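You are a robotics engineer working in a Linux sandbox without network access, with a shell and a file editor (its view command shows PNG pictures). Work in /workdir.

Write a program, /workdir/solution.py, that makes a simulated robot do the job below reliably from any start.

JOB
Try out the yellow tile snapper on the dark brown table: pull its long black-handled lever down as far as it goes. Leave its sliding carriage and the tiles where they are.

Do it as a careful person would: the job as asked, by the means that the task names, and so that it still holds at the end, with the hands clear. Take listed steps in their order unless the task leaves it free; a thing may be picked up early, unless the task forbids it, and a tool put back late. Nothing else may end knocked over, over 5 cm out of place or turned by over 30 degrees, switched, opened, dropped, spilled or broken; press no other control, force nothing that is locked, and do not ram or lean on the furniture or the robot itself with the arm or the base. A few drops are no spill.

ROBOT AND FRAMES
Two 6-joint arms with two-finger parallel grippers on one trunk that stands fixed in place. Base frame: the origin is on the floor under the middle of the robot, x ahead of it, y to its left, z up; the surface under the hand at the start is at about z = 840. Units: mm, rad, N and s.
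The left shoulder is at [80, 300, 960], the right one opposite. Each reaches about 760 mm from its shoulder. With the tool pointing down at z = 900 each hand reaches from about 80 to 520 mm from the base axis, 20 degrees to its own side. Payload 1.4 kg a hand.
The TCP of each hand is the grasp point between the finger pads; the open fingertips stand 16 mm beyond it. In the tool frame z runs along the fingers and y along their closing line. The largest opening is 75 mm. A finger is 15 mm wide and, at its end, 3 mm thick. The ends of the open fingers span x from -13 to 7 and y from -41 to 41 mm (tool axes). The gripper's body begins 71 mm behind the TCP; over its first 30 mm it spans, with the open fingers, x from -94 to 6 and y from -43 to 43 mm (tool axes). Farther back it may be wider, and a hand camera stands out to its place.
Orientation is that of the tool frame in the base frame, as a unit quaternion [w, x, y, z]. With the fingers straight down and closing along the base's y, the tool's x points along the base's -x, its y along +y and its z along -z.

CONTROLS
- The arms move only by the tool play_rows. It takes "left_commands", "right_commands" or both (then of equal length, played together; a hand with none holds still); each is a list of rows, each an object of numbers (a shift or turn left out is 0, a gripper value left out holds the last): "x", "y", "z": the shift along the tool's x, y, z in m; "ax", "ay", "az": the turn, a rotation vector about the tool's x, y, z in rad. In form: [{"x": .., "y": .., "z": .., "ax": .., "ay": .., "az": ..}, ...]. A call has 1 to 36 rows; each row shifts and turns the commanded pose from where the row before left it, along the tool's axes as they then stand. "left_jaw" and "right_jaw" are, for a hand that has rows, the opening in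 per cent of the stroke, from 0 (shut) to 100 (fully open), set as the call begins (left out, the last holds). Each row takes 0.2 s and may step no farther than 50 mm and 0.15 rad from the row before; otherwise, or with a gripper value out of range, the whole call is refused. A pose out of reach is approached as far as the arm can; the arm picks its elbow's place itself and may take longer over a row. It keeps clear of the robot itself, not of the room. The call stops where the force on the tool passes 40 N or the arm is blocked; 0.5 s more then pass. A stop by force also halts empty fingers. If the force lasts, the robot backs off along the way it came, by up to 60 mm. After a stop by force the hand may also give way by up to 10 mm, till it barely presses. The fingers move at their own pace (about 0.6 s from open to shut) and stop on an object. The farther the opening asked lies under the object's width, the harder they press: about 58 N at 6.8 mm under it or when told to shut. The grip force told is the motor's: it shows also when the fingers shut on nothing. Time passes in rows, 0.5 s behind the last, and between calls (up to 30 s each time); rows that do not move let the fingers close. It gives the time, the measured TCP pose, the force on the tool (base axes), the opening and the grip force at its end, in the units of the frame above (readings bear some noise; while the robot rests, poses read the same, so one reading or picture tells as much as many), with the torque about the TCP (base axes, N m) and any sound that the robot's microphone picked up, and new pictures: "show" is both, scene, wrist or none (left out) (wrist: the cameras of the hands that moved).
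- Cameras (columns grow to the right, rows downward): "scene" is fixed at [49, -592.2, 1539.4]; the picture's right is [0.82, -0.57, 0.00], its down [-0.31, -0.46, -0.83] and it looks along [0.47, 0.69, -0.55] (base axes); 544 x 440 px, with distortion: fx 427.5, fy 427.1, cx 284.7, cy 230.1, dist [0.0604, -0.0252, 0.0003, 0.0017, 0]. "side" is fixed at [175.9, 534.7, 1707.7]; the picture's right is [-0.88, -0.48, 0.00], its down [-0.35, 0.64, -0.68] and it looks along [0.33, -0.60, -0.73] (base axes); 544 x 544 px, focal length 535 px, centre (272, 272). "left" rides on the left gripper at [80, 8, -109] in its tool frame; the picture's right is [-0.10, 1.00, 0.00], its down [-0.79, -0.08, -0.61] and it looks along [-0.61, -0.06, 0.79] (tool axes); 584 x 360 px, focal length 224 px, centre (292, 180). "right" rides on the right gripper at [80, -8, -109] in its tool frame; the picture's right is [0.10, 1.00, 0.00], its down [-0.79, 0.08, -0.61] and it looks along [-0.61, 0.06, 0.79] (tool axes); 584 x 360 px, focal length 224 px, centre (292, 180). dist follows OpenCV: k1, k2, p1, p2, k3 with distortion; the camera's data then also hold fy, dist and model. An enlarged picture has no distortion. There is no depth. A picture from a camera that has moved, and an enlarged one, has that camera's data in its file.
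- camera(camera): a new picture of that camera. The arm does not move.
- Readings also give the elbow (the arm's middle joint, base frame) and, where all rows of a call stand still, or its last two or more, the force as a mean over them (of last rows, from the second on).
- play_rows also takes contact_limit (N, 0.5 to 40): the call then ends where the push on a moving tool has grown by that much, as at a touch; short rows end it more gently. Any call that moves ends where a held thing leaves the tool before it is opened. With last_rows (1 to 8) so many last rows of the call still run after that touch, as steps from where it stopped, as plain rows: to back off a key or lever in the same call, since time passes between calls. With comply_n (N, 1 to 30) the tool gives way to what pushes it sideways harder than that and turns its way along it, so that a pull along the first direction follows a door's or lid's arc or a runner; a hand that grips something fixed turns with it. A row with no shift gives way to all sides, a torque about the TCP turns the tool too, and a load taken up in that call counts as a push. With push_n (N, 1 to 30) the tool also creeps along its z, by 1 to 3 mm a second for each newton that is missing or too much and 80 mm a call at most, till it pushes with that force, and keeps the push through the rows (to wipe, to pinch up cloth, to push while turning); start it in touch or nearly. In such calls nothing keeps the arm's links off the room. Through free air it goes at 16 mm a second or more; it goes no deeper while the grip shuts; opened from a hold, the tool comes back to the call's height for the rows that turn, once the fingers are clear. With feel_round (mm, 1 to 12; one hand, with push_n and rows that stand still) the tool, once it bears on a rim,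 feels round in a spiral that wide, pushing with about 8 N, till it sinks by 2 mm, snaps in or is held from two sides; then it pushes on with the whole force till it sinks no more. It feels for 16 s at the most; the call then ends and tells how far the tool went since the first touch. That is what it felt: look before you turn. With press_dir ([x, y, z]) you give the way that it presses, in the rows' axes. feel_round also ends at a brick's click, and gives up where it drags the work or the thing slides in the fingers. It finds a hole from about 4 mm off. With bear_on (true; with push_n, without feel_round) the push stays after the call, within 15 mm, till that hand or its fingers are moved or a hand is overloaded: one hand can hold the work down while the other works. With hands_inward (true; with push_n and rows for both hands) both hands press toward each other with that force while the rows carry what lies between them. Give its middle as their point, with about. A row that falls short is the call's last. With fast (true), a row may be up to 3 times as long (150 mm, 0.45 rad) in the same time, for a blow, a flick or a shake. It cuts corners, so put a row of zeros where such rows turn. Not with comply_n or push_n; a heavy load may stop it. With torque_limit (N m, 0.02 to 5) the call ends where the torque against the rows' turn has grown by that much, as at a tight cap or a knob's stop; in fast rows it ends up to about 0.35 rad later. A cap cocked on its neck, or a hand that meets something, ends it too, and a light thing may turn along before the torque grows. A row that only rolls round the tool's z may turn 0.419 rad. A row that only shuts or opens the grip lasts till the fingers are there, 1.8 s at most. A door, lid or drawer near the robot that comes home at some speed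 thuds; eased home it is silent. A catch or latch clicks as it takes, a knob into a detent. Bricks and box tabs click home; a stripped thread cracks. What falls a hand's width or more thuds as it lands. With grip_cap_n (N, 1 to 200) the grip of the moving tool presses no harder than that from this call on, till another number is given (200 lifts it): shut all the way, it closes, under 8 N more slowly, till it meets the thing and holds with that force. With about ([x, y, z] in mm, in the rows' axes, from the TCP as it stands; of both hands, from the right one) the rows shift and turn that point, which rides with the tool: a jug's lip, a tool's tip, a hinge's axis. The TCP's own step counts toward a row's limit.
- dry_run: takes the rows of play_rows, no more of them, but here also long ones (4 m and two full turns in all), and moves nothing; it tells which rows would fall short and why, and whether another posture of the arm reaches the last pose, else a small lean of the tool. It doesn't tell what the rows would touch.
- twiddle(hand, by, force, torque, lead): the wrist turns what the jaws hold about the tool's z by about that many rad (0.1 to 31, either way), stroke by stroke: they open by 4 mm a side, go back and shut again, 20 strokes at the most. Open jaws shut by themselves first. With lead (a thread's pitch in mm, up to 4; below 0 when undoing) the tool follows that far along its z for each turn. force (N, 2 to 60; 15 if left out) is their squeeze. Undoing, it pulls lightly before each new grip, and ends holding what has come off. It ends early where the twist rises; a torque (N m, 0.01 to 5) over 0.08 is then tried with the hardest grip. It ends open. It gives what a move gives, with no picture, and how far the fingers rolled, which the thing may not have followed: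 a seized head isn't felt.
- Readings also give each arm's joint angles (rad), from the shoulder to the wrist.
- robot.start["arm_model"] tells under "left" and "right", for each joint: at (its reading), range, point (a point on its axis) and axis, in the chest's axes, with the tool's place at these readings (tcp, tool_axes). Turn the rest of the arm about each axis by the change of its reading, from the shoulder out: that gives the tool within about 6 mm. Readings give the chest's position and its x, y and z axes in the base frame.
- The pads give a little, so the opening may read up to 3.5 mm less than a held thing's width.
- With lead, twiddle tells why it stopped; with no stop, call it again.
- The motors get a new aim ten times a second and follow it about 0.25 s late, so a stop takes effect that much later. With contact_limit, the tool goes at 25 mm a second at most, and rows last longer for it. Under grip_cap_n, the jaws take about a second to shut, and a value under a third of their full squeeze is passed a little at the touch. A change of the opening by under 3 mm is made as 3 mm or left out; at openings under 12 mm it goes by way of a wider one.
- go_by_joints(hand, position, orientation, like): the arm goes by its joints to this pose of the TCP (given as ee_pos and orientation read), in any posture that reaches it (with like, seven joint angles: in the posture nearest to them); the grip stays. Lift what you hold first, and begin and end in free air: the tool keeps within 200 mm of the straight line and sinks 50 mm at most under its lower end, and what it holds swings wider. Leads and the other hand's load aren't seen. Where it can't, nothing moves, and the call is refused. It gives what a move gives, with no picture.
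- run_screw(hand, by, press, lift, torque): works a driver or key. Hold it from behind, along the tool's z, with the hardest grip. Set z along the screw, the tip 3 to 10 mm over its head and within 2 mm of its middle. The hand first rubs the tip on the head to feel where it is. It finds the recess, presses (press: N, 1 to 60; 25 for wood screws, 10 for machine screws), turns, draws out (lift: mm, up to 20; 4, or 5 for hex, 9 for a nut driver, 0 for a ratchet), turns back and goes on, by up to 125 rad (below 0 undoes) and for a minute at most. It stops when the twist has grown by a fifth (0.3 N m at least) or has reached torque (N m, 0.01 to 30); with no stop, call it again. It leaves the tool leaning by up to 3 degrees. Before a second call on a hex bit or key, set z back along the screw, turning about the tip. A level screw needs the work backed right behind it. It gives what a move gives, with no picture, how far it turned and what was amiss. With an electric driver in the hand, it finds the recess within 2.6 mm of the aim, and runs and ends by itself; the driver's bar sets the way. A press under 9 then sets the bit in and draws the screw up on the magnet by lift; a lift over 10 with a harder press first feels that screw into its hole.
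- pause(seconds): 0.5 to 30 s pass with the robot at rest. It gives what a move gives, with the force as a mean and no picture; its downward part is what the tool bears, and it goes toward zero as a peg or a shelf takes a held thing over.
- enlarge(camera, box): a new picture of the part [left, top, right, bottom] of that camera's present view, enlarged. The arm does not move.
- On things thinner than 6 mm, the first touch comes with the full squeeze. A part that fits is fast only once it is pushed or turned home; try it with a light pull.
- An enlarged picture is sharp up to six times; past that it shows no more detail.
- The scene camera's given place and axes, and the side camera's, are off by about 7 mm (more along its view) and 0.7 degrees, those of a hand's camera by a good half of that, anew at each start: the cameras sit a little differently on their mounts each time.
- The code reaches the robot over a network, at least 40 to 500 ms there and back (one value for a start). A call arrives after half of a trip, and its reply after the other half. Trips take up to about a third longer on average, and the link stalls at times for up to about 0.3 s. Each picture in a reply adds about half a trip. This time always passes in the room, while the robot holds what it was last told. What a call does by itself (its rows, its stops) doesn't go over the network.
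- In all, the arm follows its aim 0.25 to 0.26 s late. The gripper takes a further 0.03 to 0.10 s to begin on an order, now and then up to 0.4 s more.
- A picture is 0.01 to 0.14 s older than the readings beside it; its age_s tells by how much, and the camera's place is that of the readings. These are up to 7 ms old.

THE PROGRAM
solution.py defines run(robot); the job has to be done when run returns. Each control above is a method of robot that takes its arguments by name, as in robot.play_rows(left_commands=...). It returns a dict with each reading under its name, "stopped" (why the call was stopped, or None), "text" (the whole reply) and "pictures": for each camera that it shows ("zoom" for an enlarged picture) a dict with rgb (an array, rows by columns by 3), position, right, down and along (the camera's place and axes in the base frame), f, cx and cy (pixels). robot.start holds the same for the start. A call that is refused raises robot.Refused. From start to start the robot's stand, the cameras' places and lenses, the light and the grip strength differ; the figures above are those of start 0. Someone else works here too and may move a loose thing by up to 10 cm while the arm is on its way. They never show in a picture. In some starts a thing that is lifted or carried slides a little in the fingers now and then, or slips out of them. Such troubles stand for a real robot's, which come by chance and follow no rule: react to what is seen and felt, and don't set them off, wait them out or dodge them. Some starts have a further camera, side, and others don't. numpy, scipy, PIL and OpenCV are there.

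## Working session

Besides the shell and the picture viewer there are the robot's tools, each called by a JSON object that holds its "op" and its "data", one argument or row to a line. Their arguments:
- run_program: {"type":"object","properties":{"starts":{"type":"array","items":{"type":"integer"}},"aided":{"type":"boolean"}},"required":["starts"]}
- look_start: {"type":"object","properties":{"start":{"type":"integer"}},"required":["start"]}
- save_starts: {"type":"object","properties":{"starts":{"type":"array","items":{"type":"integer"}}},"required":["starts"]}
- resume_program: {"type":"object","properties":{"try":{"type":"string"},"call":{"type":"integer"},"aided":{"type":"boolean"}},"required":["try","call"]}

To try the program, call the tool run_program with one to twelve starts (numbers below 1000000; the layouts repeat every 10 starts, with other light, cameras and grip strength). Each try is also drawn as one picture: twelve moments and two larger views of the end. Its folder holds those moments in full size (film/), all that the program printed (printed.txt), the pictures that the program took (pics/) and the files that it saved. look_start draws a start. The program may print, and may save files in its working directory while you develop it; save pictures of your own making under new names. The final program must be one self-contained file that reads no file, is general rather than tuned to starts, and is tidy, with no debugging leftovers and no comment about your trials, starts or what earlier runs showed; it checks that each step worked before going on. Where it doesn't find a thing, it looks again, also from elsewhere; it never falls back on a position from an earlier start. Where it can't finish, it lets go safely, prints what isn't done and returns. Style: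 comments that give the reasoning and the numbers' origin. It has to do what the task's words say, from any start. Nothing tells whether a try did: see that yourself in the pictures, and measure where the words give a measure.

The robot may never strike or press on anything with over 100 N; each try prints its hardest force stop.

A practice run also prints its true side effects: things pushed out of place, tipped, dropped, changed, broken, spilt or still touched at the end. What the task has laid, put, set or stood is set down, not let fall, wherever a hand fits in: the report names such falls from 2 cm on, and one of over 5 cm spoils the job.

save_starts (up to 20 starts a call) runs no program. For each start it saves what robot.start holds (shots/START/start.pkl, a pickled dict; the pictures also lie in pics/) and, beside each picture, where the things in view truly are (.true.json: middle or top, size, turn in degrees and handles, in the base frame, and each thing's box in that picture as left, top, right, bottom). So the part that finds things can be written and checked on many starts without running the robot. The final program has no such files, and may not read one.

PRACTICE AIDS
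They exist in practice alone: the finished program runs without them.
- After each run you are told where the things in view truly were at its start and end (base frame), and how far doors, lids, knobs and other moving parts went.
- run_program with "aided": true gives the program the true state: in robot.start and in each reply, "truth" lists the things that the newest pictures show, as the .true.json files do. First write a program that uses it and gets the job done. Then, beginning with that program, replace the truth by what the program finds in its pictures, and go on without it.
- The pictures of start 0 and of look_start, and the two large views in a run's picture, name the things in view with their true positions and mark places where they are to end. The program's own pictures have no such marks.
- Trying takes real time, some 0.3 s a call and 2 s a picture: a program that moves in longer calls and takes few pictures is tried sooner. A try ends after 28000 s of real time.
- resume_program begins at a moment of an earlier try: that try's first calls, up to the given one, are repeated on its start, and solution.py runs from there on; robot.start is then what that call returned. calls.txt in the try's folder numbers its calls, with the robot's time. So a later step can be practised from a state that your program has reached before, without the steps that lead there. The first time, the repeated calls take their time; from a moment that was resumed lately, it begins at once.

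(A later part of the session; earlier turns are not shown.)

View /workdir/dev/scene.jpg

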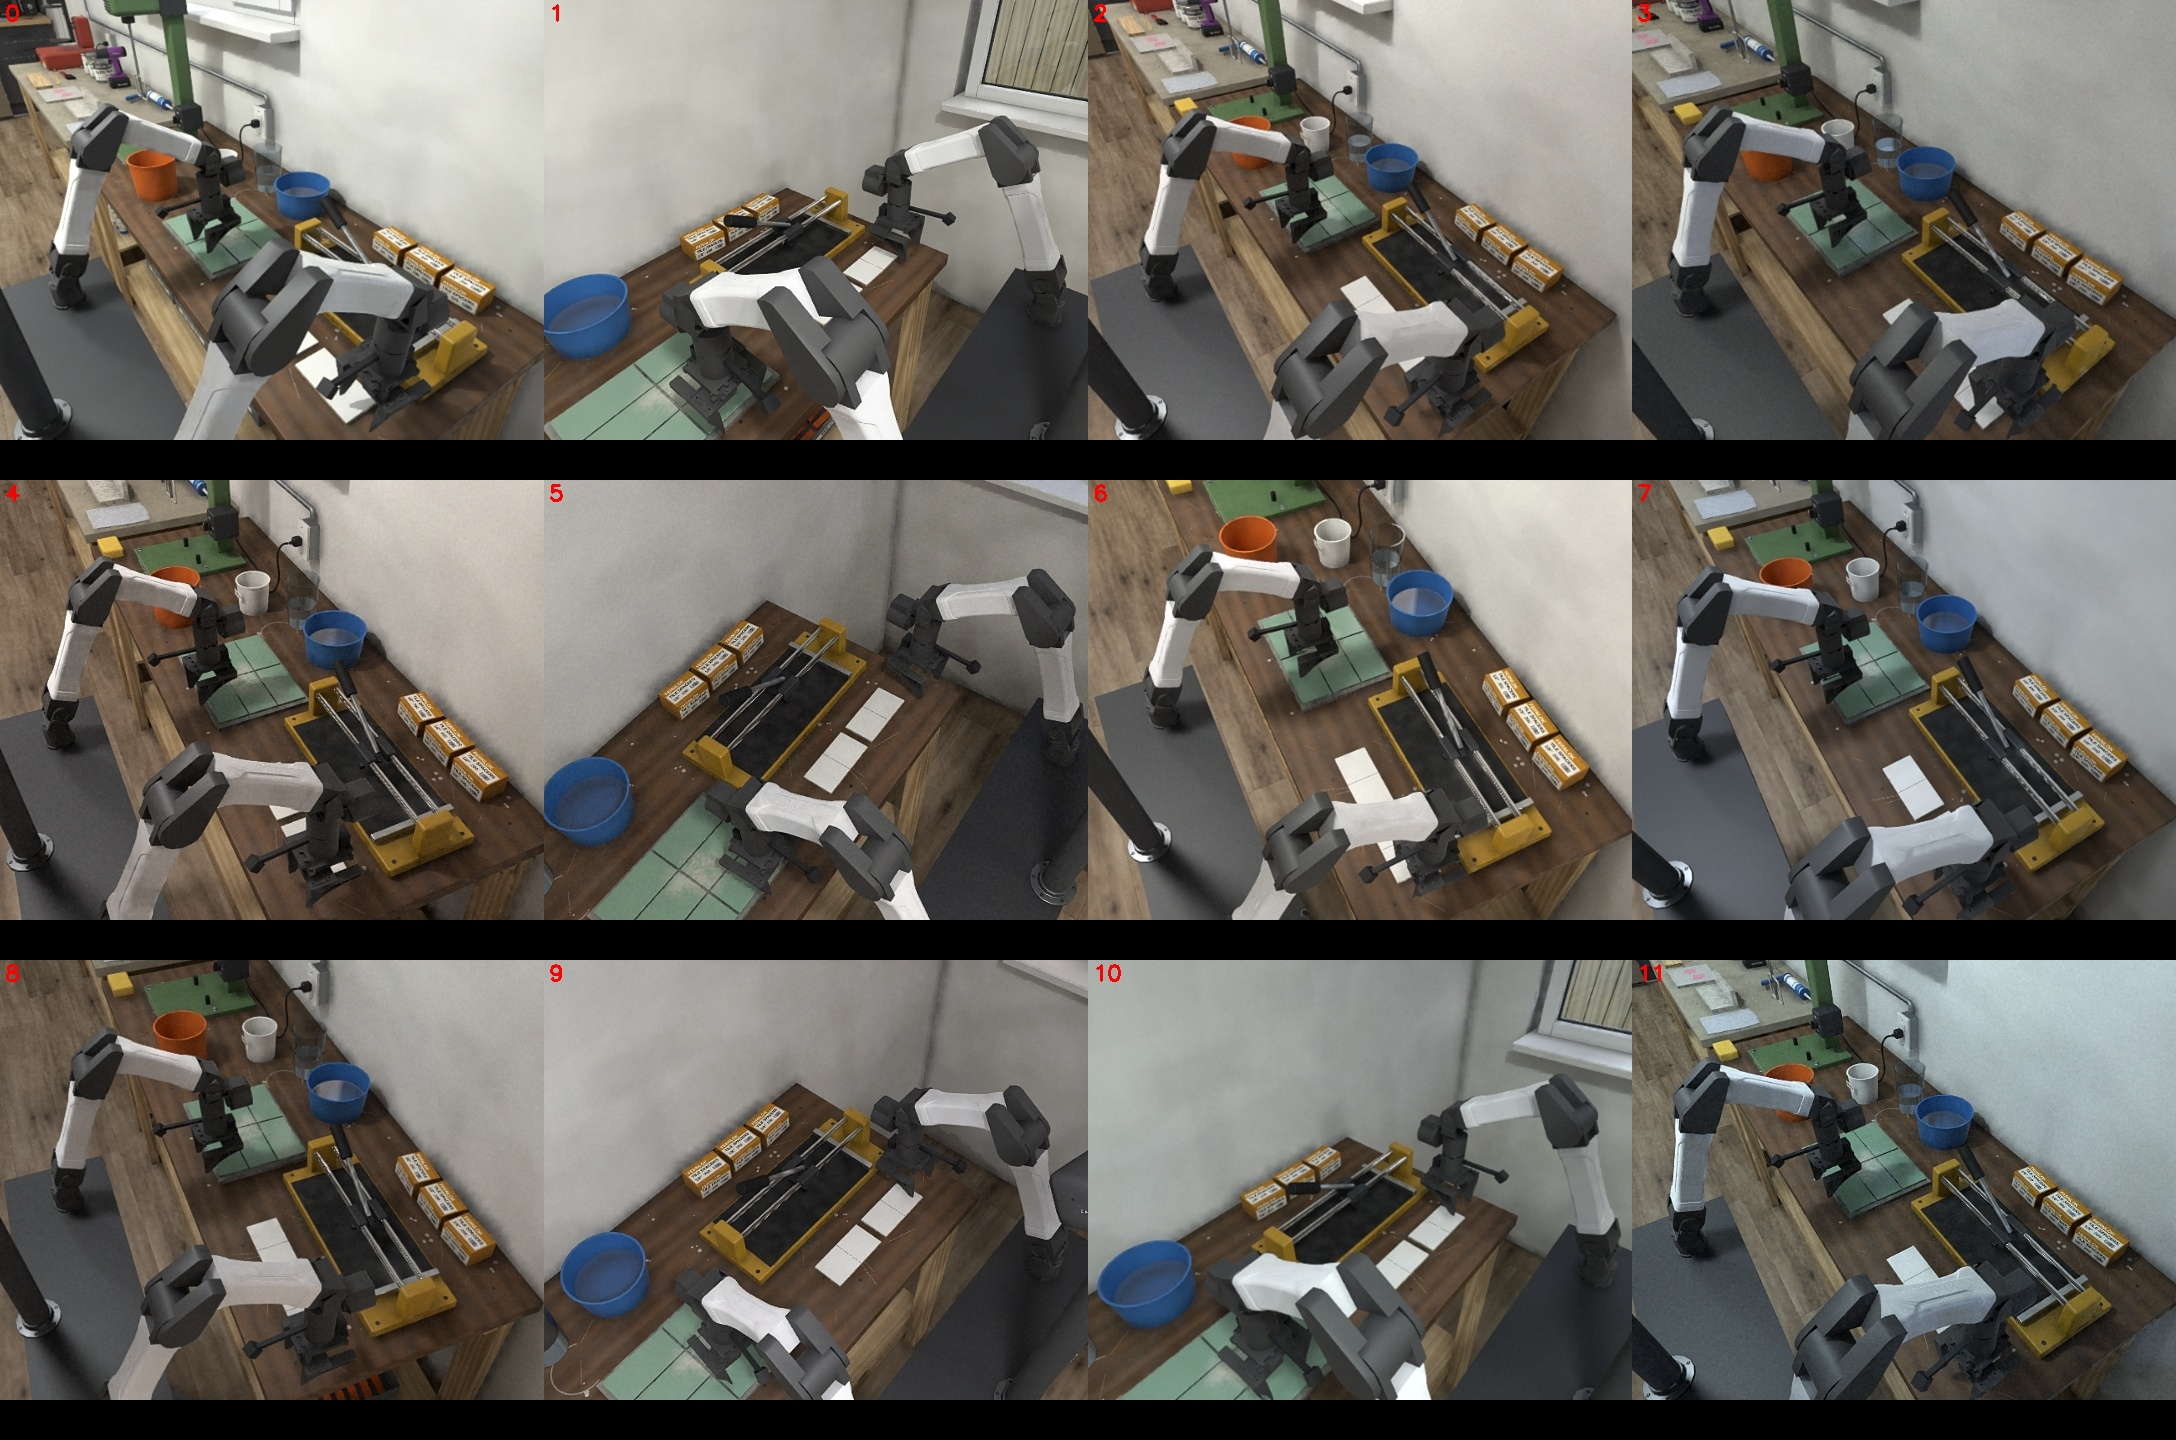

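View /workdir/dev/side.jpg

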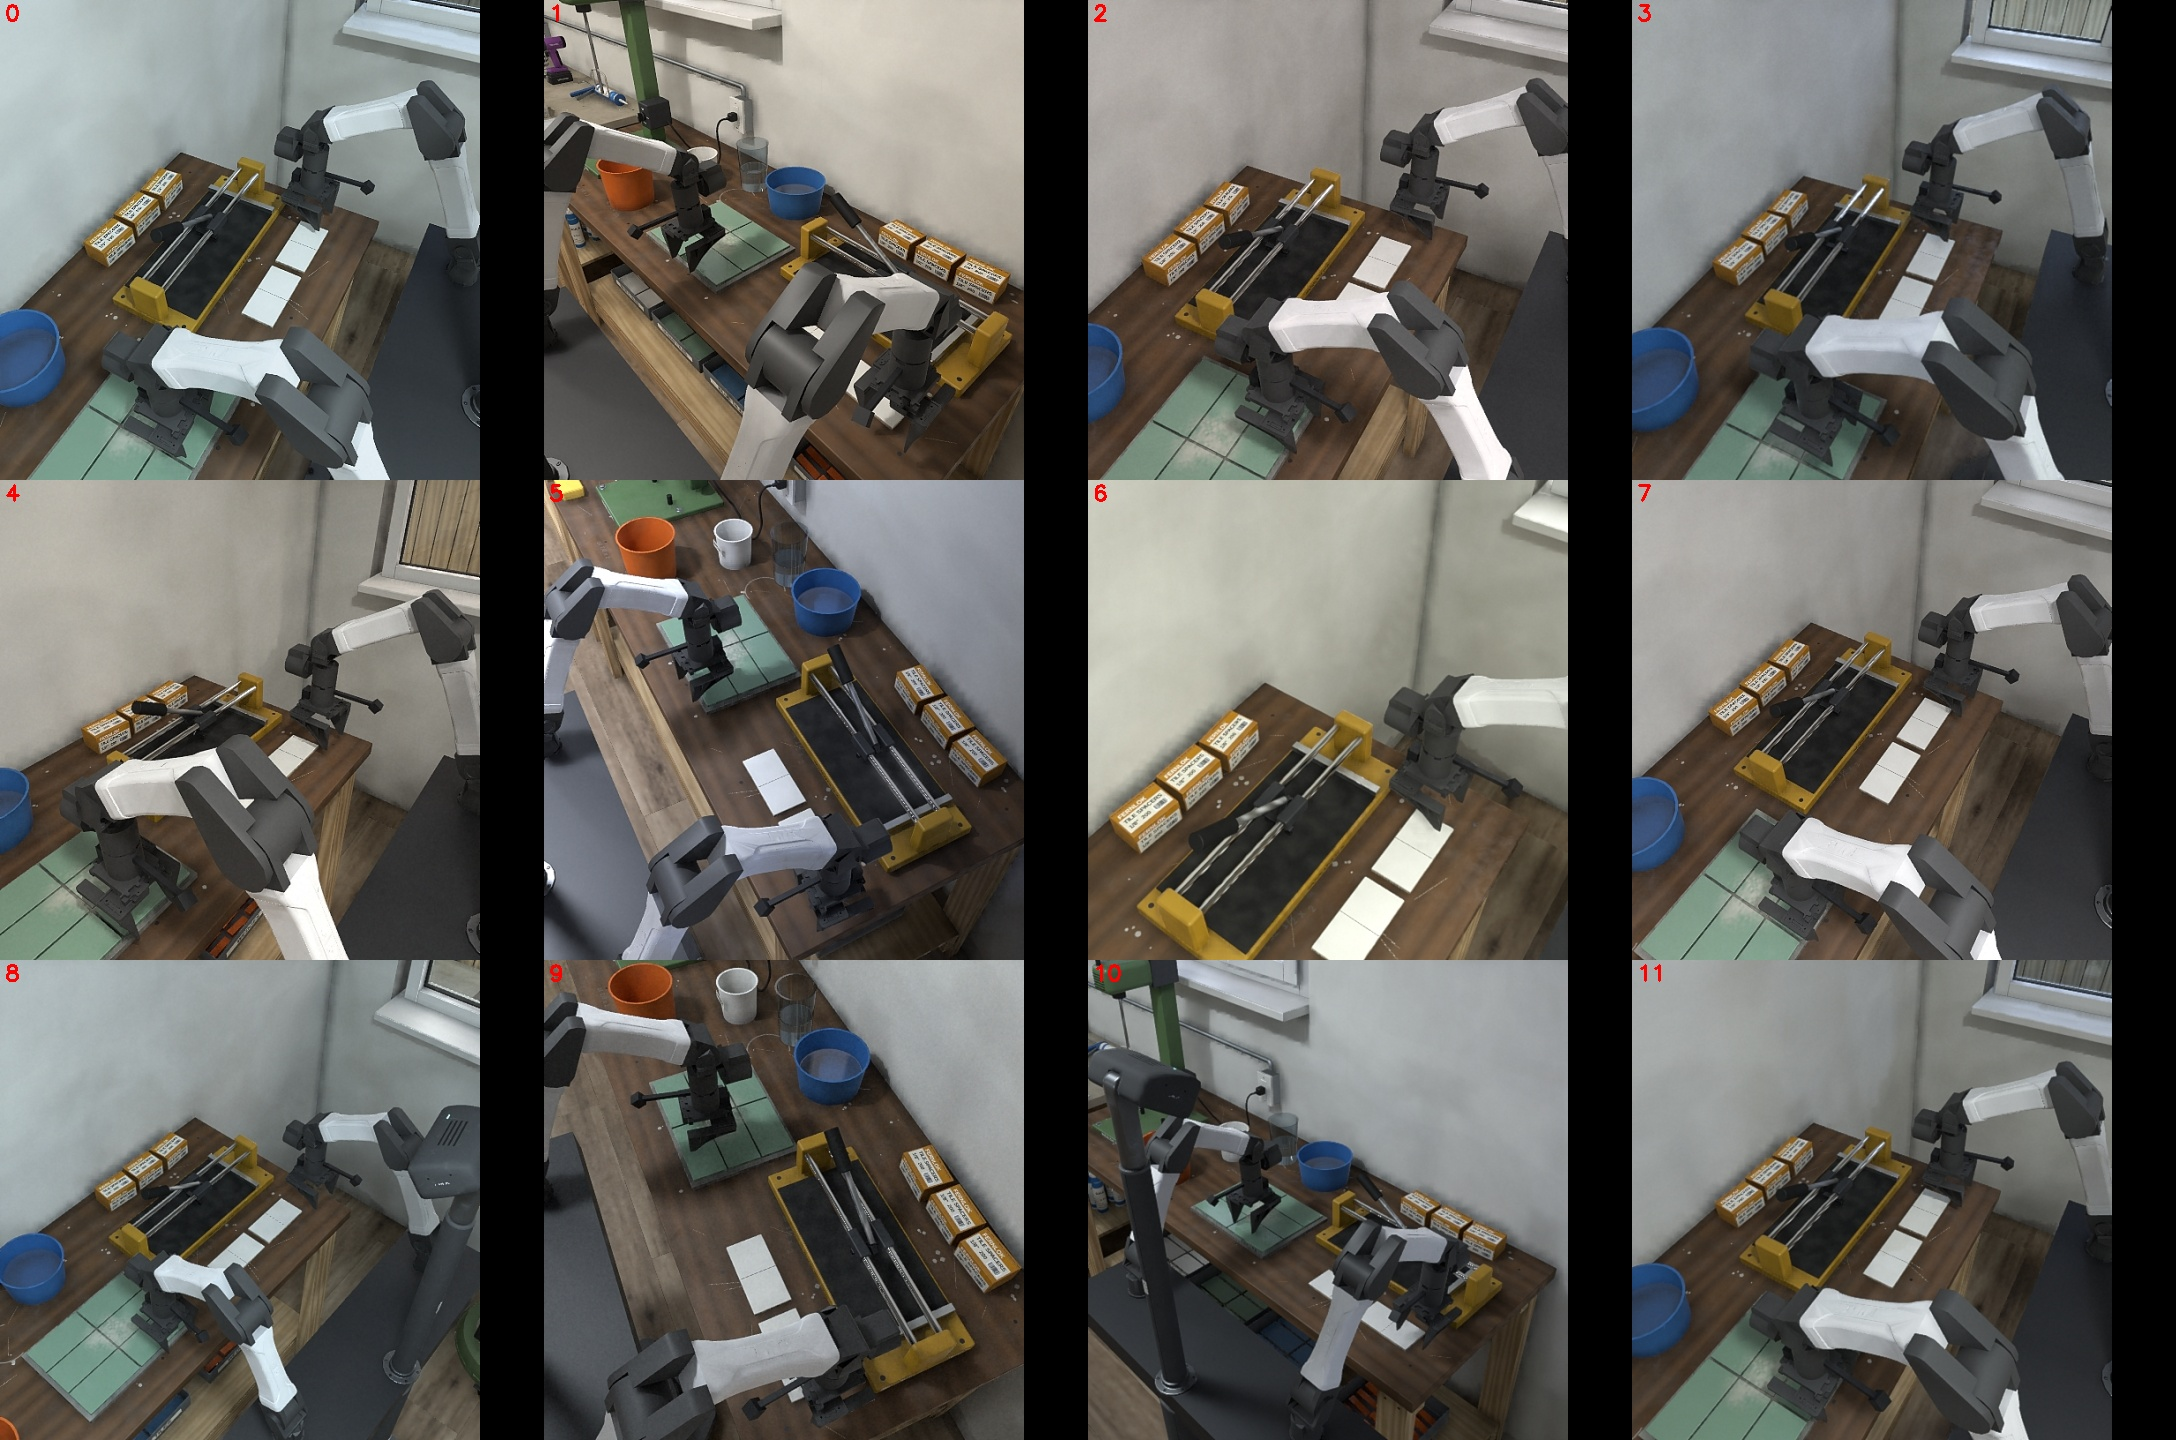

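```bash
cd /workdir; cat > dev/kin.py <<'E'
import pickle,numpy as np
from scipy.spatial.transform import Rotation as Rot
from scipy.optimize import least_squares
S=pickle.load(open('/workdir/shots/0/start.pkl','rb'))
def fk(m,q,chest=np.array([0,0,960.]),pts=False):
    R=np.eye(3);t=np.zeros(3);P=[]
    for a,p,ax,qi in zip(m['at'],m['point'],m['axis'],q):
        p=np.array(p);P.append(R@p+t+chest)
        r=Rot.from_rotvec(np.array(ax)*(qi-a)).as_matrix()
        t=t+R@(p-r@p);R=R@r
    out=(R@np.array(m['tcp'])+t+chest,R@np.array(m['tool_axes']).T)
    return out+(P,) if pts else out
def ik(m,p,R,q0=None):
    rg=np.array(m['range']);fr=rg[:,1]>rg[:,0]
    q=np.array(m['at'] if q0 is None else q0,float)
    def res(x):
        q[fr]=x;pp,RR=fk(m,q)
        return np.r_[pp-p,200*Rot.from_matrix(RR@R.T).as_rotvec()]
    r=least_squares(res,q[fr].copy(),bounds=(rg[fr,0],rg[fr,1]))
    q[fr]=r.x
    return q,np.linalg.norm(r.fun)
def grip(piv,th,phi,psi,sg,r=190):
    th,phi,psi=np.radians([th,phi,psi])
    u=np.array([0,np.cos(th),np.sin(th)]);n=np.array([0,-np.sin(th),np.cos(th)]);a=np.array([1.,0,0])
    z=np.cos(phi)*a-np.sin(phi)*n;x=sg*u;y=np.cross(z,x)
    z2=np.cos(psi)*z+np.sin(psi)*u
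    return piv+r*u,np.c_[np.cross(y,z2),y,z2]
if __name__=='__main__':
    np.set_printoptions(precision=2,suppress=True,linewidth=200)
    m=S['arm_model']['left']
    for piv in ([668,-130,935.],[618,-130,935.]):
      for sg in (1,-1):
        for phi in (20,35,45,55):
          for psi in (0,-25):
            o=[ik(m,*grip(np.array(piv),th,phi,psi,sg)) for th in (30,8)]
            print(piv[0],sg,phi,psi,[(q,round(e,1)) for q,e in o])
E
python3 dev/kin.py | sed 's/array//g; s/np.float64//g'
```

```text
668 1 20 0 [(([ 0.63,  1.  ,  0.  ,  0.88,  0.12,  2.34, -1.82]), (0.0)), (([ 0.58,  0.93,  0.  ,  1.2 , -0.13,  2.16, -1.48]), (0.0))]
668 1 20 -25 [(([ 0.54,  0.79,  0.  ,  1.08,  0.22,  1.83, -1.81]), (0.0)), (([ 0.46,  0.75,  0.  ,  1.48, -0.28,  1.61, -1.54]), (0.0))]
668 1 35 0 [(([ 0.64,  1.24,  0.  ,  0.24,  0.78,  2.35, -1.64]), (19.7)), (([ 0.56,  1.06,  0.  ,  0.71,  0.52,  2.1 , -1.32]), (0.0))]
668 1 35 -25 [(([ 0.55,  1.14,  0.  ,  0.24,  0.93,  1.87, -1.63]), (6.1)), (([ 0.45,  0.81,  0.  ,  1.16,  0.22,  1.58, -1.42]), (0.0))]
668 1 45 0 [(([ 0.63,  1.22,  0.  ,  0.24,  0.91,  2.32, -1.58]), (45.7)), (([ 0.55,  1.26,  0.  ,  0.24,  0.92,  2.03, -1.28]), (13.6))]
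668 1 45 -25 [(([ 0.55,  1.13,  0.  ,  0.24,  1.01,  1.86, -1.56]), (31.6)), (([ 0.44,  0.95,  0.  ,  0.78,  0.61,  1.54, -1.36]), (0.0))]
668 1 55 0 [(([ 0.62,  1.2 ,  0.  ,  0.24,  1.02,  2.28, -1.53]), (72.0)), (([ 0.53,  1.23,  0.  ,  0.24,  1.02,  1.95, -1.27]), (37.2))]
668 1 55 -25 [(([ 0.54,  1.12,  0.  ,  0.24,  1.08,  1.83, -1.49]), (57.1)), (([ 0.42,  1.19,  0.  ,  0.24,  1.02,  1.5 , -1.31]), (12.4))]
668 -1 20 0 [(([0.52, 0.75, 0.  , 1.16, 0.05, 2.23, 1.26]), (0.0)), (([ 0.43,  0.74,  0.  ,  1.49, -0.28,  2.02,  1.6 ]), (0.0))]
668 -1 20 -25 [(([0.38, 0.77, 0.  , 1.  , 0.31, 1.69, 1.25]), (0.0)), (([ 0.28,  0.77,  0.  ,  1.45, -0.27,  1.44,  1.54]), (0.0))]
668 -1 35 0 [(([0.53, 1.13, 0.  , 0.24, 0.91, 2.29, 1.48]), (2.9)), (([0.42, 0.8 , 0.  , 1.15, 0.29, 1.99, 1.71]), (0.0))]
668 -1 35 -25 [(([0.39, 1.1 , 0.  , 0.24, 0.95, 1.76, 1.41]), (5.7)), (([0.28, 0.81, 0.  , 1.19, 0.19, 1.44, 1.62]), (0.0))]
668 -1 45 0 [(([0.52, 1.12, 0.  , 0.24, 1.01, 2.28, 1.55]), (29.8)), (([0.41, 0.96, 0.  , 0.74, 0.73, 1.95, 1.78]), (0.0))]
668 -1 45 -25 [(([0.4 , 1.09, 0.  , 0.24, 1.04, 1.78, 1.51]), (27.1)), (([0.28, 0.92, 0.  , 0.89, 0.54, 1.43, 1.67]), (0.0))]
668 -1 55 0 [(([0.51, 1.11, 0.  , 0.24, 1.11, 2.25, 1.63]), (56.7)), (([0.4 , 1.19, 0.  , 0.24, 1.12, 1.9 , 1.82]), (14.9))]
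668 -1 55 -25 [(([0.4 , 1.08, 0.  , 0.24, 1.12, 1.78, 1.62]), (48.9)), (([0.27, 1.21, 0.  , 0.24, 1.04, 1.41, 1.72]), (3.6))]
618 1 20 0 [(([ 0.69,  0.79,  0.  ,  1.24, -0.01,  2.39, -1.78]), (0.0)), (([ 0.63,  0.76,  0.  ,  1.49, -0.25,  2.21, -1.45]), (0.0))]
618 1 20 -25 [(([ 0.59,  0.6 ,  0.  ,  1.4 ,  0.11,  1.88, -1.78]), (0.0)), (([ 0.5 ,  0.6 ,  0.  ,  1.74, -0.39,  1.65, -1.52]), (0.0))]
618 1 35 0 [(([ 0.69,  1.11,  0.  ,  0.42,  0.88,  2.41, -1.49]), (0.0)), (([ 0.62,  0.82,  0.  ,  1.15,  0.34,  2.14, -1.28]), (0.0))]
618 1 35 -25 [(([ 0.6 ,  0.78,  0.  ,  0.9 ,  0.67,  1.91, -1.58]), (0.0)), (([ 0.49,  0.62,  0.  ,  1.48,  0.09,  1.62, -1.4 ]), (0.0))]
618 1 45 0 [(([ 0.69,  1.18,  0.  ,  0.24,  1.09,  2.37, -1.43]), (25.2)), (([ 0.6 ,  0.97,  0.  ,  0.75,  0.77,  2.07, -1.2 ]), (0.0))]
618 1 45 -25 [(([ 0.6 ,  1.08,  0.  ,  0.24,  1.16,  1.9 , -1.47]), (8.2)), (([ 0.48,  0.7 ,  0.  ,  1.22,  0.42,  1.57, -1.33]), (0.0))]
618 1 55 0 [(([ 0.67,  1.16,  0.  ,  0.24,  1.2 ,  2.32, -1.39]), (51.7)), (([ 0.58,  1.2 ,  0.  ,  0.24,  1.17,  1.99, -1.17]), (13.0))]
618 1 55 -25 [(([ 0.59,  1.07,  0.  ,  0.24,  1.23,  1.86, -1.4 ]), (33.9)), (([ 0.46,  0.86,  0.  ,  0.83,  0.8 ,  1.52, -1.27]), (0.0))]
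618 -1 20 0 [(([ 0.57,  0.57,  0.  ,  1.46, -0.05,  2.28,  1.29]), (0.0)), (([ 0.47,  0.59,  0.  ,  1.76, -0.38,  2.06,  1.62]), (0.0))]
618 -1 20 -25 [(([0.42, 0.55, 0.  , 1.35, 0.17, 1.72, 1.27]), (0.0)), (([ 0.31,  0.6 ,  0.  ,  1.74, -0.4 ,  1.47,  1.55]), (0.0))]
618 -1 35 0 [(([0.58, 0.75, 0.  , 0.94, 0.64, 2.33, 1.53]), (0.0)), (([0.46, 0.61, 0.  , 1.47, 0.17, 2.02, 1.74]), (0.0))]
618 -1 35 -25 [(([0.43, 0.71, 0.  , 0.94, 0.67, 1.79, 1.44]), (0.0)), (([0.31, 0.62, 0.  , 1.52, 0.05, 1.47, 1.64]), (0.0))]
618 -1 45 0 [(([0.57, 1.07, 0.  , 0.24, 1.21, 2.32, 1.66]), (8.4)), (([0.45, 0.7 , 0.  , 1.19, 0.55, 1.98, 1.81]), (0.0))]
618 -1 45 -25 [(([0.44, 1.04, 0.  , 0.24, 1.19, 1.8 , 1.55]), (1.9)), (([0.3 , 0.68, 0.  , 1.31, 0.36, 1.45, 1.69]), (0.0))]
618 -1 55 0 [(([0.56, 1.06, 0.  , 0.24, 1.3 , 2.28, 1.73]), (35.4)), (([0.44, 0.89, 0.  , 0.76, 0.96, 1.93, 1.87]), (0.0))]
618 -1 55 -25 [(([0.43, 1.03, 0.  , 0.24, 1.27, 1.79, 1.65]), (23.9)), (([0.3 , 0.79, 0.  , 1.03, 0.68, 1.42, 1.74]), (0.0))]
```

```bash
cd /workdir; cat > solution.py <<'E'
import pickle, numpy as np, cv2
from scipy.spatial.transform import Rotation as Rot
np.set_printoptions(precision=2,suppress=True,linewidth=200)
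def pose(r,h):
    w,x,y,z=r[h+'_orientation']
    return np.array(r[h+'_ee_pos'],float),Rot.from_quat([x,y,z,w]).as_matrix()
def rows(p0,R0,p1,R1,step=35,turn=0.12):
    rv=Rot.from_matrix(R0.T@R1).as_rotvec()
    n=int(max(1,np.ceil(np.linalg.norm(p1-p0)/step),np.ceil(np.linalg.norm(rv)/turn)))
    out=[];R=R0
    for i in range(n):
        d=R.T@(p1-p0)/n/1000
        out.append(dict(zip(('x','y','z','ax','ay','az'),map(float,np.r_[d,rv/n]))))
        R=R@Rot.from_rotvec(rv/n).as_matrix()
    return out
def grip(piv,th,phi,psi,sg,r=190):
    th,phi,psi=np.radians([th,phi,psi])
    u=np.array([0,np.cos(th),np.sin(th)]);n=np.array([0,-np.sin(th),np.cos(th)]);a=np.array([1.,0,0])
    z=np.cos(phi)*a-np.sin(phi)*n;x=sg*u;y=np.cross(z,x)
    z2=np.cos(psi)*z+np.sin(psi)*u
    return piv+r*u,np.c_[np.cross(y,z2),y,z2]
def run(robot):
    log=[robot.start]
    tr=robot.start['truth']
    print(tr)
    tr=tr['things'] if isinstance(tr,dict) else tr
    piv=np.array([t for t in tr if t['name']=='snapper lever'][0]['pivot'])
    st={'r':robot.start}
    def go(h,p,R,**k):
        p0,R0=st.get(h) or pose(st['r'],h)
        r=robot.play_rows(**{h+'_commands':rows(p0,R0,p,R)+[{'x':0}]*2},**k)
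        st['r']=r;st[h]=(p,R);log.append(r)
        pm,Rm=pose(r,h)
        print(h,'want',p,'err',pm-p,np.degrees(Rot.from_matrix(Rm@R.T).as_rotvec()),r['stopped'],r[h+'_ft_force'],r[h+'_joint angles'])
        return r
    p,R=pose(robot.start,'left')
    r=go('left',p+[0,0,120],R)
    print(r['text'])
    g,G=grip(piv,30,20,-10,1)
    go('left',g-150*G[:,2]+[0,40,0],G,show='both')
    go('left',g-110*G[:,2],G,show='wrist')
    log.append(robot.enlarge(camera='left',box=[146,0,438,180]))
    print(log[-1]['text'],{k:(v if k!='rgb' else v.shape) for k,v in log[-1]['pictures']['zoom'].items()})
    go('left',g-60*G[:,2],G,show='wrist')
    go('left',g-150*G[:,2],G)
    g2,G2=grip(piv,30,25,15,1)
    go('left',g2-130*G2[:,2]+[0,60,0],G2,show='wrist')
    g2,G2=grip(piv,0,5,10,1)
    go('left',g2-130*G2[:,2]+[0,0,20],G2,show='wrist')
    go('left',g2-130*G2[:,2]+[0,-100,20],G2,show='wrist')
    go('left',np.array([450,400,1050.]),G2)
    for c in ('scene','side'):
        P=robot.start['pictures'][c]
        for ctr,half in ((piv+[0,0,-50],300),(piv+[0,90,30],150),(piv+[0,200,-50],110),(piv+[0,-200,-50],110)):
            d=ctr-P['position'];z=d@P['along'];u=P['cx']+P['f']*(d@P['right'])/z;v=P['cy']+P['f']*(d@P['down'])/z;h=half*P['f']/z
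            try:
                log.append(robot.enlarge(camera=c,box=[int(u-h),int(v-h),int(u+h),int(v+h)]))
                print(c,[int(u-h),int(v-h),int(u+h),int(v+h)],{k:(v if k!='rgb' else v.shape) for k,v in log[-1]['pictures']['zoom'].items()})
            except robot.Refused as e: print('refused',e)
    pickle.dump(log,open('log.pkl','wb'))
E
```

```text
(no output)
```

{"op": "run_program", "data": {
  "starts": [2],
  "aided": true
}}

```text
start 2: the program ran to its end; ended at 22 s after 18 calls; force stops 0; side effects: snapper lever was not taken as far as it goes; picture: runs/002_start2/film.png
truly, at the start (base frame, mm): snapper lever middle [668.0, 38.0, 995.0], turned to -0.0 degrees (shut 0.0, open 22.0); marked tile middle [468.0, -170.0, 844.0], turned -90.0 degrees; tiled sample board middle [538.0, 400.0, 850.0], turned -90.0 degrees; marked tile middle [468.0, 0.0, 844.0], turned -90.0 degrees; snapper carriage middle [668.0, -60.0, 935.0], slid to 0.0 (shut 0.0, open 150.0); rinse pail middle [818.0, 400.0, 886.0], turned -90.0 degrees
truly, at the end (base frame, mm): snapper lever middle [668.0, 38.0, 995.0], turned to -0.0 degrees (shut 0.0, open 22.0); marked tile middle [468.0, -170.0, 844.0], turned -90.0 degrees; tiled sample board middle [538.0, 400.0, 850.0], turned -90.0 degrees; marked tile middle [468.0, 0.0, 844.0], turned -90.0 degrees; snapper carriage middle [668.0, -60.0, 935.0], slid to 0.0 (shut 0.0, open 150.0); rinse pail middle [818.0, 400.0, 886.0], turned -90.0 degrees; mixing pail middle [478.0, 770.0, 906.0], turned -90.0 degrees; water beaker middle [808.0, 580.0, 916.0], turned -90.0 degrees; grout powder tub middle [708.0, 720.0, 891.0], turned -90.0 degrees
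truly, parts that move: snapper lever turns from 0 (shut) to 22 (open) degrees: -0 at the start, -0 to -0 on the way, -0 at the end; snapper carriage slides from 0 (shut) to 150 (open) mm: 0 at the start, 0 to 0 on the way, 0 at the end
.02 -0.11  0.05] None [-0.3, -0.6, 2.9] [0.721, 0.639, 0.0, 1.941, -0.874, 2.463, -1.482]
left want [540.46 -12.57 966.16] err [-0.96  1.17  4.04] [-0.22 -0.07 -0.46] None [-3.0, 4.6, 1.9] [0.869, 0.845, 0.0, 1.55, -0.656, 2.601, -1.436]
left want [ 450.  400. 1050.] err [0.4 2.1 2.4] [-0.29 -0.31  0.24] None [2.5, 0.5, -1.4] [-0.124, -0.243, 0.0, 2.665, -0.77, 1.625, -1.578]
scene [248, 151, 490, 394] {'position': array([ 112.5, -533.5, 1656.6]), 'right': array([ 0.83, -0.56,  0.  ]), 'down': array([-0.38, -0.56, -0.74]), 'along': array([ 0.41,  0.61, -0.68]), 'f': 758.6, 'cx': 120.7, 'cy': 144.3, 'age_s': 0.112, 'rgb': (442, 544, 3)}
scene [288, 168, 409, 289] {'position': array([ 112.5, -533.5, 1656.6]), 'right': array([ 0.83, -0.56,  0.  ]), 'down': array([-0.38, -0.56, -0.74]), 'along': array([ 0.41,  0.61, -0.68]), 'f': 1515.0, 'cx': 40.4, 'cy': 226.5, 'age_s': 0.096, 'rgb': (442, 544, 3)}
scene [280, 188, 359, 267] {'position': array([ 112.5, -533.5, 1656.6]), 'right': array([ 0.83, -0.56,  0.  ]), 'down': array([-0.38, -0.56, -0.74]), 'along': array([ 0.41,  0.61, -0.68]), 'f': 2319.2, 'cx': 77.9, 'cy': 235.3, 'age_s': 0.114, 'rgb': (442, 544, 3)}
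scene [381, 279, 482, 380] {'position': array([ 112.5, -533.5, 1656.6]), 'right': array([ 0.83, -0.56,  0.  ]), 'down': array([-0.38, -0.56, -0.74]), 'along': array([ 0.41,  0.61, -0.68]), 'f': 1829.8, 'cx': -366.3, 'cy': -212.7, 'age_s': 0.108, 'rgb': (442, 544, 3)}
side [66, 123, 371, 428] {'position': array([  63.7,  834.1, 1870.3]), 'right': array([-0.88, -0.47,  0.  ]), 'down': array([-0.31,  0.59, -0.75]), 'along': array([ 0.35, -0.66, -0.67]), 'f': 1332.9, 'cx': 367.4, 'cy': 265.8, 'age_s': 0.098, 'rgb': (544, 544, 3)}
side [108, 190, 273, 355] {'position': array([  63.7,  834.1, 1870.3]), 'right': array([-0.88, -0.47,  0.  ]), 'down': array([-0.31,  0.59, -0.75]), 'along': array([ 0.35, -0.66, -0.67]), 'f': 2463.9, 'cx': 540.7, 'cy': 270.4, 'age_s': 0.102, 'rgb': (544, 544, 3)}
side [99, 280, 222, 403] {'position': array([  63.7,  834.1, 1870.3]), 'right': array([-0.88, -0.47,  0.  ]), 'down': array([-0.31,  0.59, -0.75]), 'along': array([ 0.35, -0.66, -0.67]), 'f': 3305.2, 'cx': 765.1, 'cy': -35.4, 'age_s': 0.087, 'rgb': (544, 544, 3)}
side [215, 169, 318, 272] {'position': array([  63.7,  834.1, 1870.3]), 'right': array([-0.88, -0.47,  0.  ]), 'down': array([-0.31,  0.59, -0.75]), 'along': array([ 0.35, -0.66, -0.67]), 'f': 3947.0, 'cx': 301.0, 'cy': 544.0, 'age_s': 0.114, 'rgb': (544, 544, 3)}
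```

```bash
cd /workdir; ls -R runs/002_start2 | head -70; cut -c1-400 runs/002_start2/printed.txt | head -40; cat runs/002_start2/calls.txt | cut -c1-200
```

```text
runs/002_start2:
calls.txt
film
film.png
log.pkl
pics
printed.txt
solution.py

runs/002_start2/film:
00_0s.png
01_0s.png
02_7s.png
03_7s.png
04_7s.png
05_13s.png
06_13s.png
07_21s.png
08_21s.png
09_21s.png
10_22s.png
11_22s.png

runs/002_start2/pics:
000_left.json
000_left.png
000_right.json
000_right.png
000_scene.json
000_scene.png
000_side.json
000_side.png
002_left.json
002_left.png
002_scene.json
002_scene.png
003_left.json
003_left.png
004_zoom.json
004_zoom.png
005_left.json
005_left.png
007_left.json
007_left.png
009_left.json
009_left.png
010_left.json
010_left.png
013_zoom.json
013_zoom.png
014_zoom.json
014_zoom.png
015_zoom.json
015_zoom.png
016_zoom.json
016_zoom.png
017_zoom.json
017_zoom.png
018_zoom.json
018_zoom.png
019_zoom.json
019_zoom.png
020_zoom.json
020_zoom.png
[{'name': 'snapper lever', 'centre': [668.0, 38.0, 995.0], 'handles': [[668.0, 85.0, 1030.0]], 'moves': 'turns', 'axis': [-1.0, 0.0, 0.0], 'pivot': [668.0, -80.0, 935.0], 'now': -0.0, 'shut_open': [0.0, 22.0]}, {'name': 'marked tile', 'centre': [468.0, -170.0, 844.0], 'size': [152.0, 76.0, 8.0], 'yaw': -90.0, 'tilt': 0, 'foot_top_z': [840.0, 848.0]}, {'name': 'tiled sample board', 'centre': [538.0
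left want [ 398.3  302.8 1005.4] err [-1.1  0.5 -4.9] [-0.12  0.34  0.12] None [-1.9, 0.3, -3.4] [-0.005, 0.438, 0.0, 1.206, 1.496, 1.578, -0.003]
time: 1.8
left_ee_pos: [397.2, 303.3, 1000.5]
left_orientation: [0.001, -0.001, 1.0, 0.003]
left_ft_force: [-1.9, 0.3, -3.4]
left_mean force: [-4.82, -0.14, -2.96]
left_ft_torque: [-0.02, -0.02, 0.01]
left_width: 75.0
left_gripper_force: 0.0
left_joint angles: [-0.005, 0.438, 0.0, 1.206, 1.496, 1.578, -0.003]
left_elbow: [192.1, 300.9, 1199.2]
right_ee_pos: [397.0, -302.0, 884.1]
right_orientation: [0.0, -0.002, 1.0, -0.004]
right_ft_force: [0.1, 0.5, 0.2]
right_mean force: [0.04, -0.09, -0.08]
right_ft_torque: [0.01, 0.03, 0.01]
right_width: 75.0
right_gripper_force: 0.0
right_joint angles: [-0.002, 0.468, 0.0, 1.628, 1.045, 1.578, -0.005]
right_elbow: [199.0, -299.9, 1195.9]
left joints allow a turn about the tool's z of: [2.094, -2.094]
chest position: [0.0, -0.0, 959.9]
chest axes: [[1.0, 0.0, 0.0], [0.0, 1.0, 0.0], [0.0, 0.0, 1.0]]
left want [ 529.19  121.84 1086.78] err [ 1.91 -0.54 -4.38] [0.36 0.8  0.51] None [2.0, -2.7, 0.3] [0.621, 0.194, 0.0, 1.841, 0.028, 2.164, -1.785]
left want [ 566.2    82.56 1071.64] err [-0.3   1.54  1.76] [-0.04 -0.05  0.01] None [-3.0, 3.7, -0.7] [0.642, 0.382, 0.0, 1.644, 0.023, 2.176, -1.778]
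2.00 times; it has an f, cx and cy of its own {'position': array([ 480.6,  149.1, 1156.1]), 'right': array([ 0.33, -0.55,  0.77]), 'down': array([-0.72, -0.67, -0.18]), 'along': array([ 0.61, -0.5 , -0.62]), 'f': 447.7, 'cx': 292.0, 'cy': 360.0, 'age_s': 0.104, 'rgb': (360, 584, 3)}
left want [ 612.48   83.46 1052.71] err [-3.78  1.14  0.69] [-0.01  0.28  0.39] None [-8.7, 6.0, -2.2] [0.588, 0.534, 0.0, 1.499, 0.007, 2.131, -1.803]
left want [ 529.19   81.84 1086.78] err [ 4.51 -0.94 -1.28] [-0.19  0.12 -0.15] None [3.6, -3.1, 0.0] [0.695, 0.286, 0.0, 1.721, 0.061, 2.22, -1.749]
left want [ 554.19   88.87 1059.14] err [-1.49  2.13  0.46] [-0.16  0.21 -0.11] None [-3.3, 4.2, 0.0] [0.721, 0.602, 0.0, 1.477, 0.04, 2.686, -1.703]
left want [540.46  87.43 966.16] err [-0.16 -0.03  7.44] [-0.02 -0.11  0.05] None [-0.3, -0.6, 2.9] [0.721, 0.639, 0.0, 1.941, -0.874, 2.463, -1.482]
left want [540.46 -12.57 966.16] err [-0.96  1.17  4.04] [-0.22 -0.07 -0.46] None [-3.0, 4.6, 1.9] [0.869, 0.845, 0.0, 1.55, -0.656, 2.601, -1.436]
left want [ 450.  400. 1050.] err [0.4 2.1 2.4] [-0.29 -0.31  0.24] None [2.5, 0.5, -1.4] [-0.124, -0.243, 0.0, 2.665, -0.77, 1.625, -1.578]
scene [248, 151, 490, 394] {'position': array([ 112.5, -533.5, 1656.6]), 'right': array([ 0.83, -0.56,  0.  ]), 'down': array([-0.38, -0.56, -0.74]), 'along': array([ 0.41,  0.61, -0.68]), 'f': 758.6, 'cx': 120.7, 'cy': 144.3, 'age_s': 0.112, 'rgb': (442, 544, 3)}
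scene [288, 168, 409, 289] {'position': array([ 112.5, -533.5, 1656.6]), 'right': array([ 0.83, -0.56,  0.  ]), 'down': array([-0.38, -0.56, -0.74]), 'along': array([ 0.41,  0.61, -0.68]), 'f': 1515.0, 'cx': 40.4, 'cy': 226.5, 'age_s': 0.096, 'rgb': (442, 544, 3)}
scene [280, 188, 359, 267] {'position': array([ 112.5, -533.5, 1656.6]), 'right': array([ 0.83, -0.56,  0.  ]), 'down': array([-0.38, -0.56, -0.74]), 'along': array([ 0.41,  0.61, -0.68]), 'f': 2319.2, 'cx': 77.9, 'cy': 235.3, 'age_s': 0.114, 'rgb': (442, 544, 3)}
scene [381, 279, 482, 380] {'position': array([ 112.5, -533.5, 1656.6]), 'right': array([ 0.83, -0.56,  0.  ]), 'down': array([-0.38, -0.56, -0.74]), 'along': array([ 0.41,  0.61, -0.68]), 'f': 1829.8, 'cx': -366.3, 'cy': -212.7, 'age_s': 0.108, 'rgb': (442, 544, 3)}
side [66, 123, 371, 428] {'position': array([  63.7,  834.1, 1870.3]), 'right': array([-0.88, -0.47,  0.  ]), 'down': array([-0.31,  0.59, -0.75]), 'along': array([ 0.35, -0.66, -0.67]), 'f': 1332.9, 'cx': 367.4, 'cy': 265.8, 'age_s': 0.098, 'rgb': (544, 544, 3)}
side [108, 190, 273, 355] {'position': array([  63.7,  834.1, 1870.3]), 'right': array([-0.88, -0.47,  0.  ]), 'down': array([-0.31,  0.59, -0.75]), 'along': array([ 0.35, -0.66, -0.67]), 'f': 2463.9, 'cx': 540.7, 'cy': 270.4, 'age_s': 0.102, 'rgb': (544, 544, 3)}
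side [99, 280, 222, 403] {'position': array([  63.7,  834.1, 1870.3]), 'right': array([-0.88, -0.47,  0.  ]), 'down': array([-0.31,  0.59, -0.75]), 'along': array([ 0.35, -0.66, -0.67]), 'f': 3305.2, 'cx': 765.1, 'cy': -35.4, 'age_s': 0.087, 'rgb': (544, 544, 3)}
1 1.8 s play_rows
2 6.6 s play_rows
3 8.1 s play_rows
4 8.3 s enlarge
5 9.8 s play_rows
6 11.4 s play_rows
7 13.2 s play_rows
8 15.5 s play_rows
9 17.2 s play_rows
10 20.8 s play_rows
11 20.9 s enlarge
12 21.1 s enlarge
13 21.2 s enlarge
14 21.4 s enlarge
15 21.5 s enlarge
16 21.7 s enlarge
17 21.9 s enlarge
18 22.0 s enlarge
```

View /workdir/runs/002_start2/film.png

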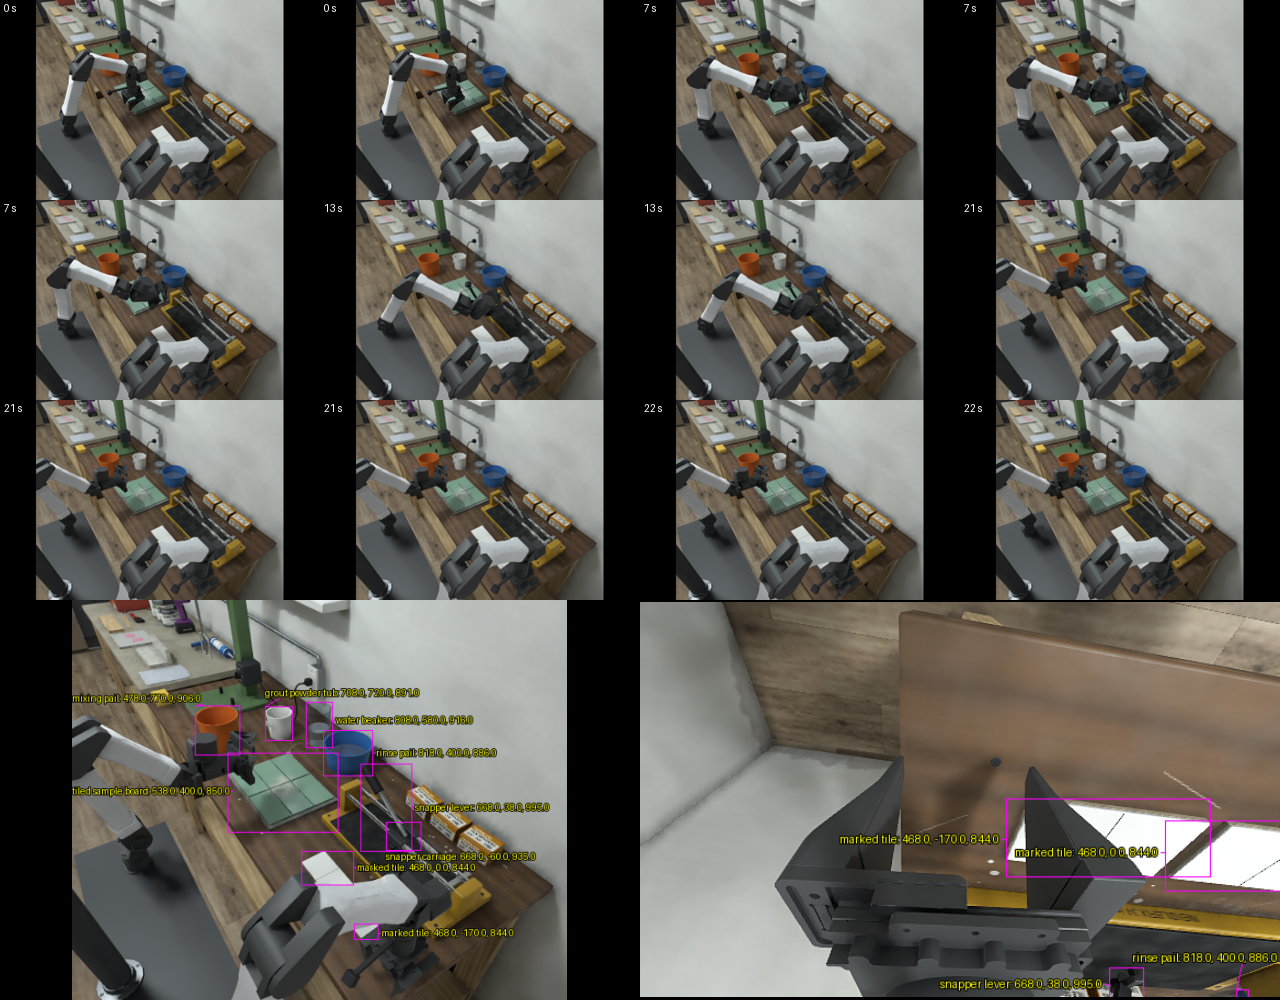

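```bash
cd /workdir; cat > dev/mont.py <<'E'
import sys,cv2,numpy as np
out,cols,k=sys.argv[1],int(sys.argv[2]),float(sys.argv[3])
ims=[cv2.resize(cv2.imread(f),None,fx=k,fy=k,interpolation=cv2.INTER_CUBIC if k>1 else cv2.INTER_AREA) for f in sys.argv[4:]]
H=max(i.shape[0] for i in ims);W=max(i.shape[1] for i in ims)
ims=[cv2.copyMakeBorder(i,0,H-i.shape[0],0,W-i.shape[1],0) for i in ims]
for i,f in zip(ims,sys.argv[4:]): cv2.putText(i,f.replace('runs/','').replace('pics/',''),(3,12),0,0.4,(0,0,255),1)
while len(ims)%cols: ims.append(np.zeros_like(ims[0]))
cv2.imwrite(out,np.vstack([np.hstack(ims[i:i+cols]) for i in range(0,len(ims),cols)]))
E
P=runs/002_start2/pics; python3 dev/mont.py dev/a.jpg 2 1.2 $P/002_left.png $P/003_left.png $P/005_left.png $P/007_left.png $P/009_left.png $P/010_left.png; python3 dev/mont.py dev/b.jpg 3 1 $P/013_zoom.png $P/014_zoom.png $P/016_zoom.png $P/017_zoom.png $P/018_zoom.png $P/019_zoom.png
```

```text
(no output)
```

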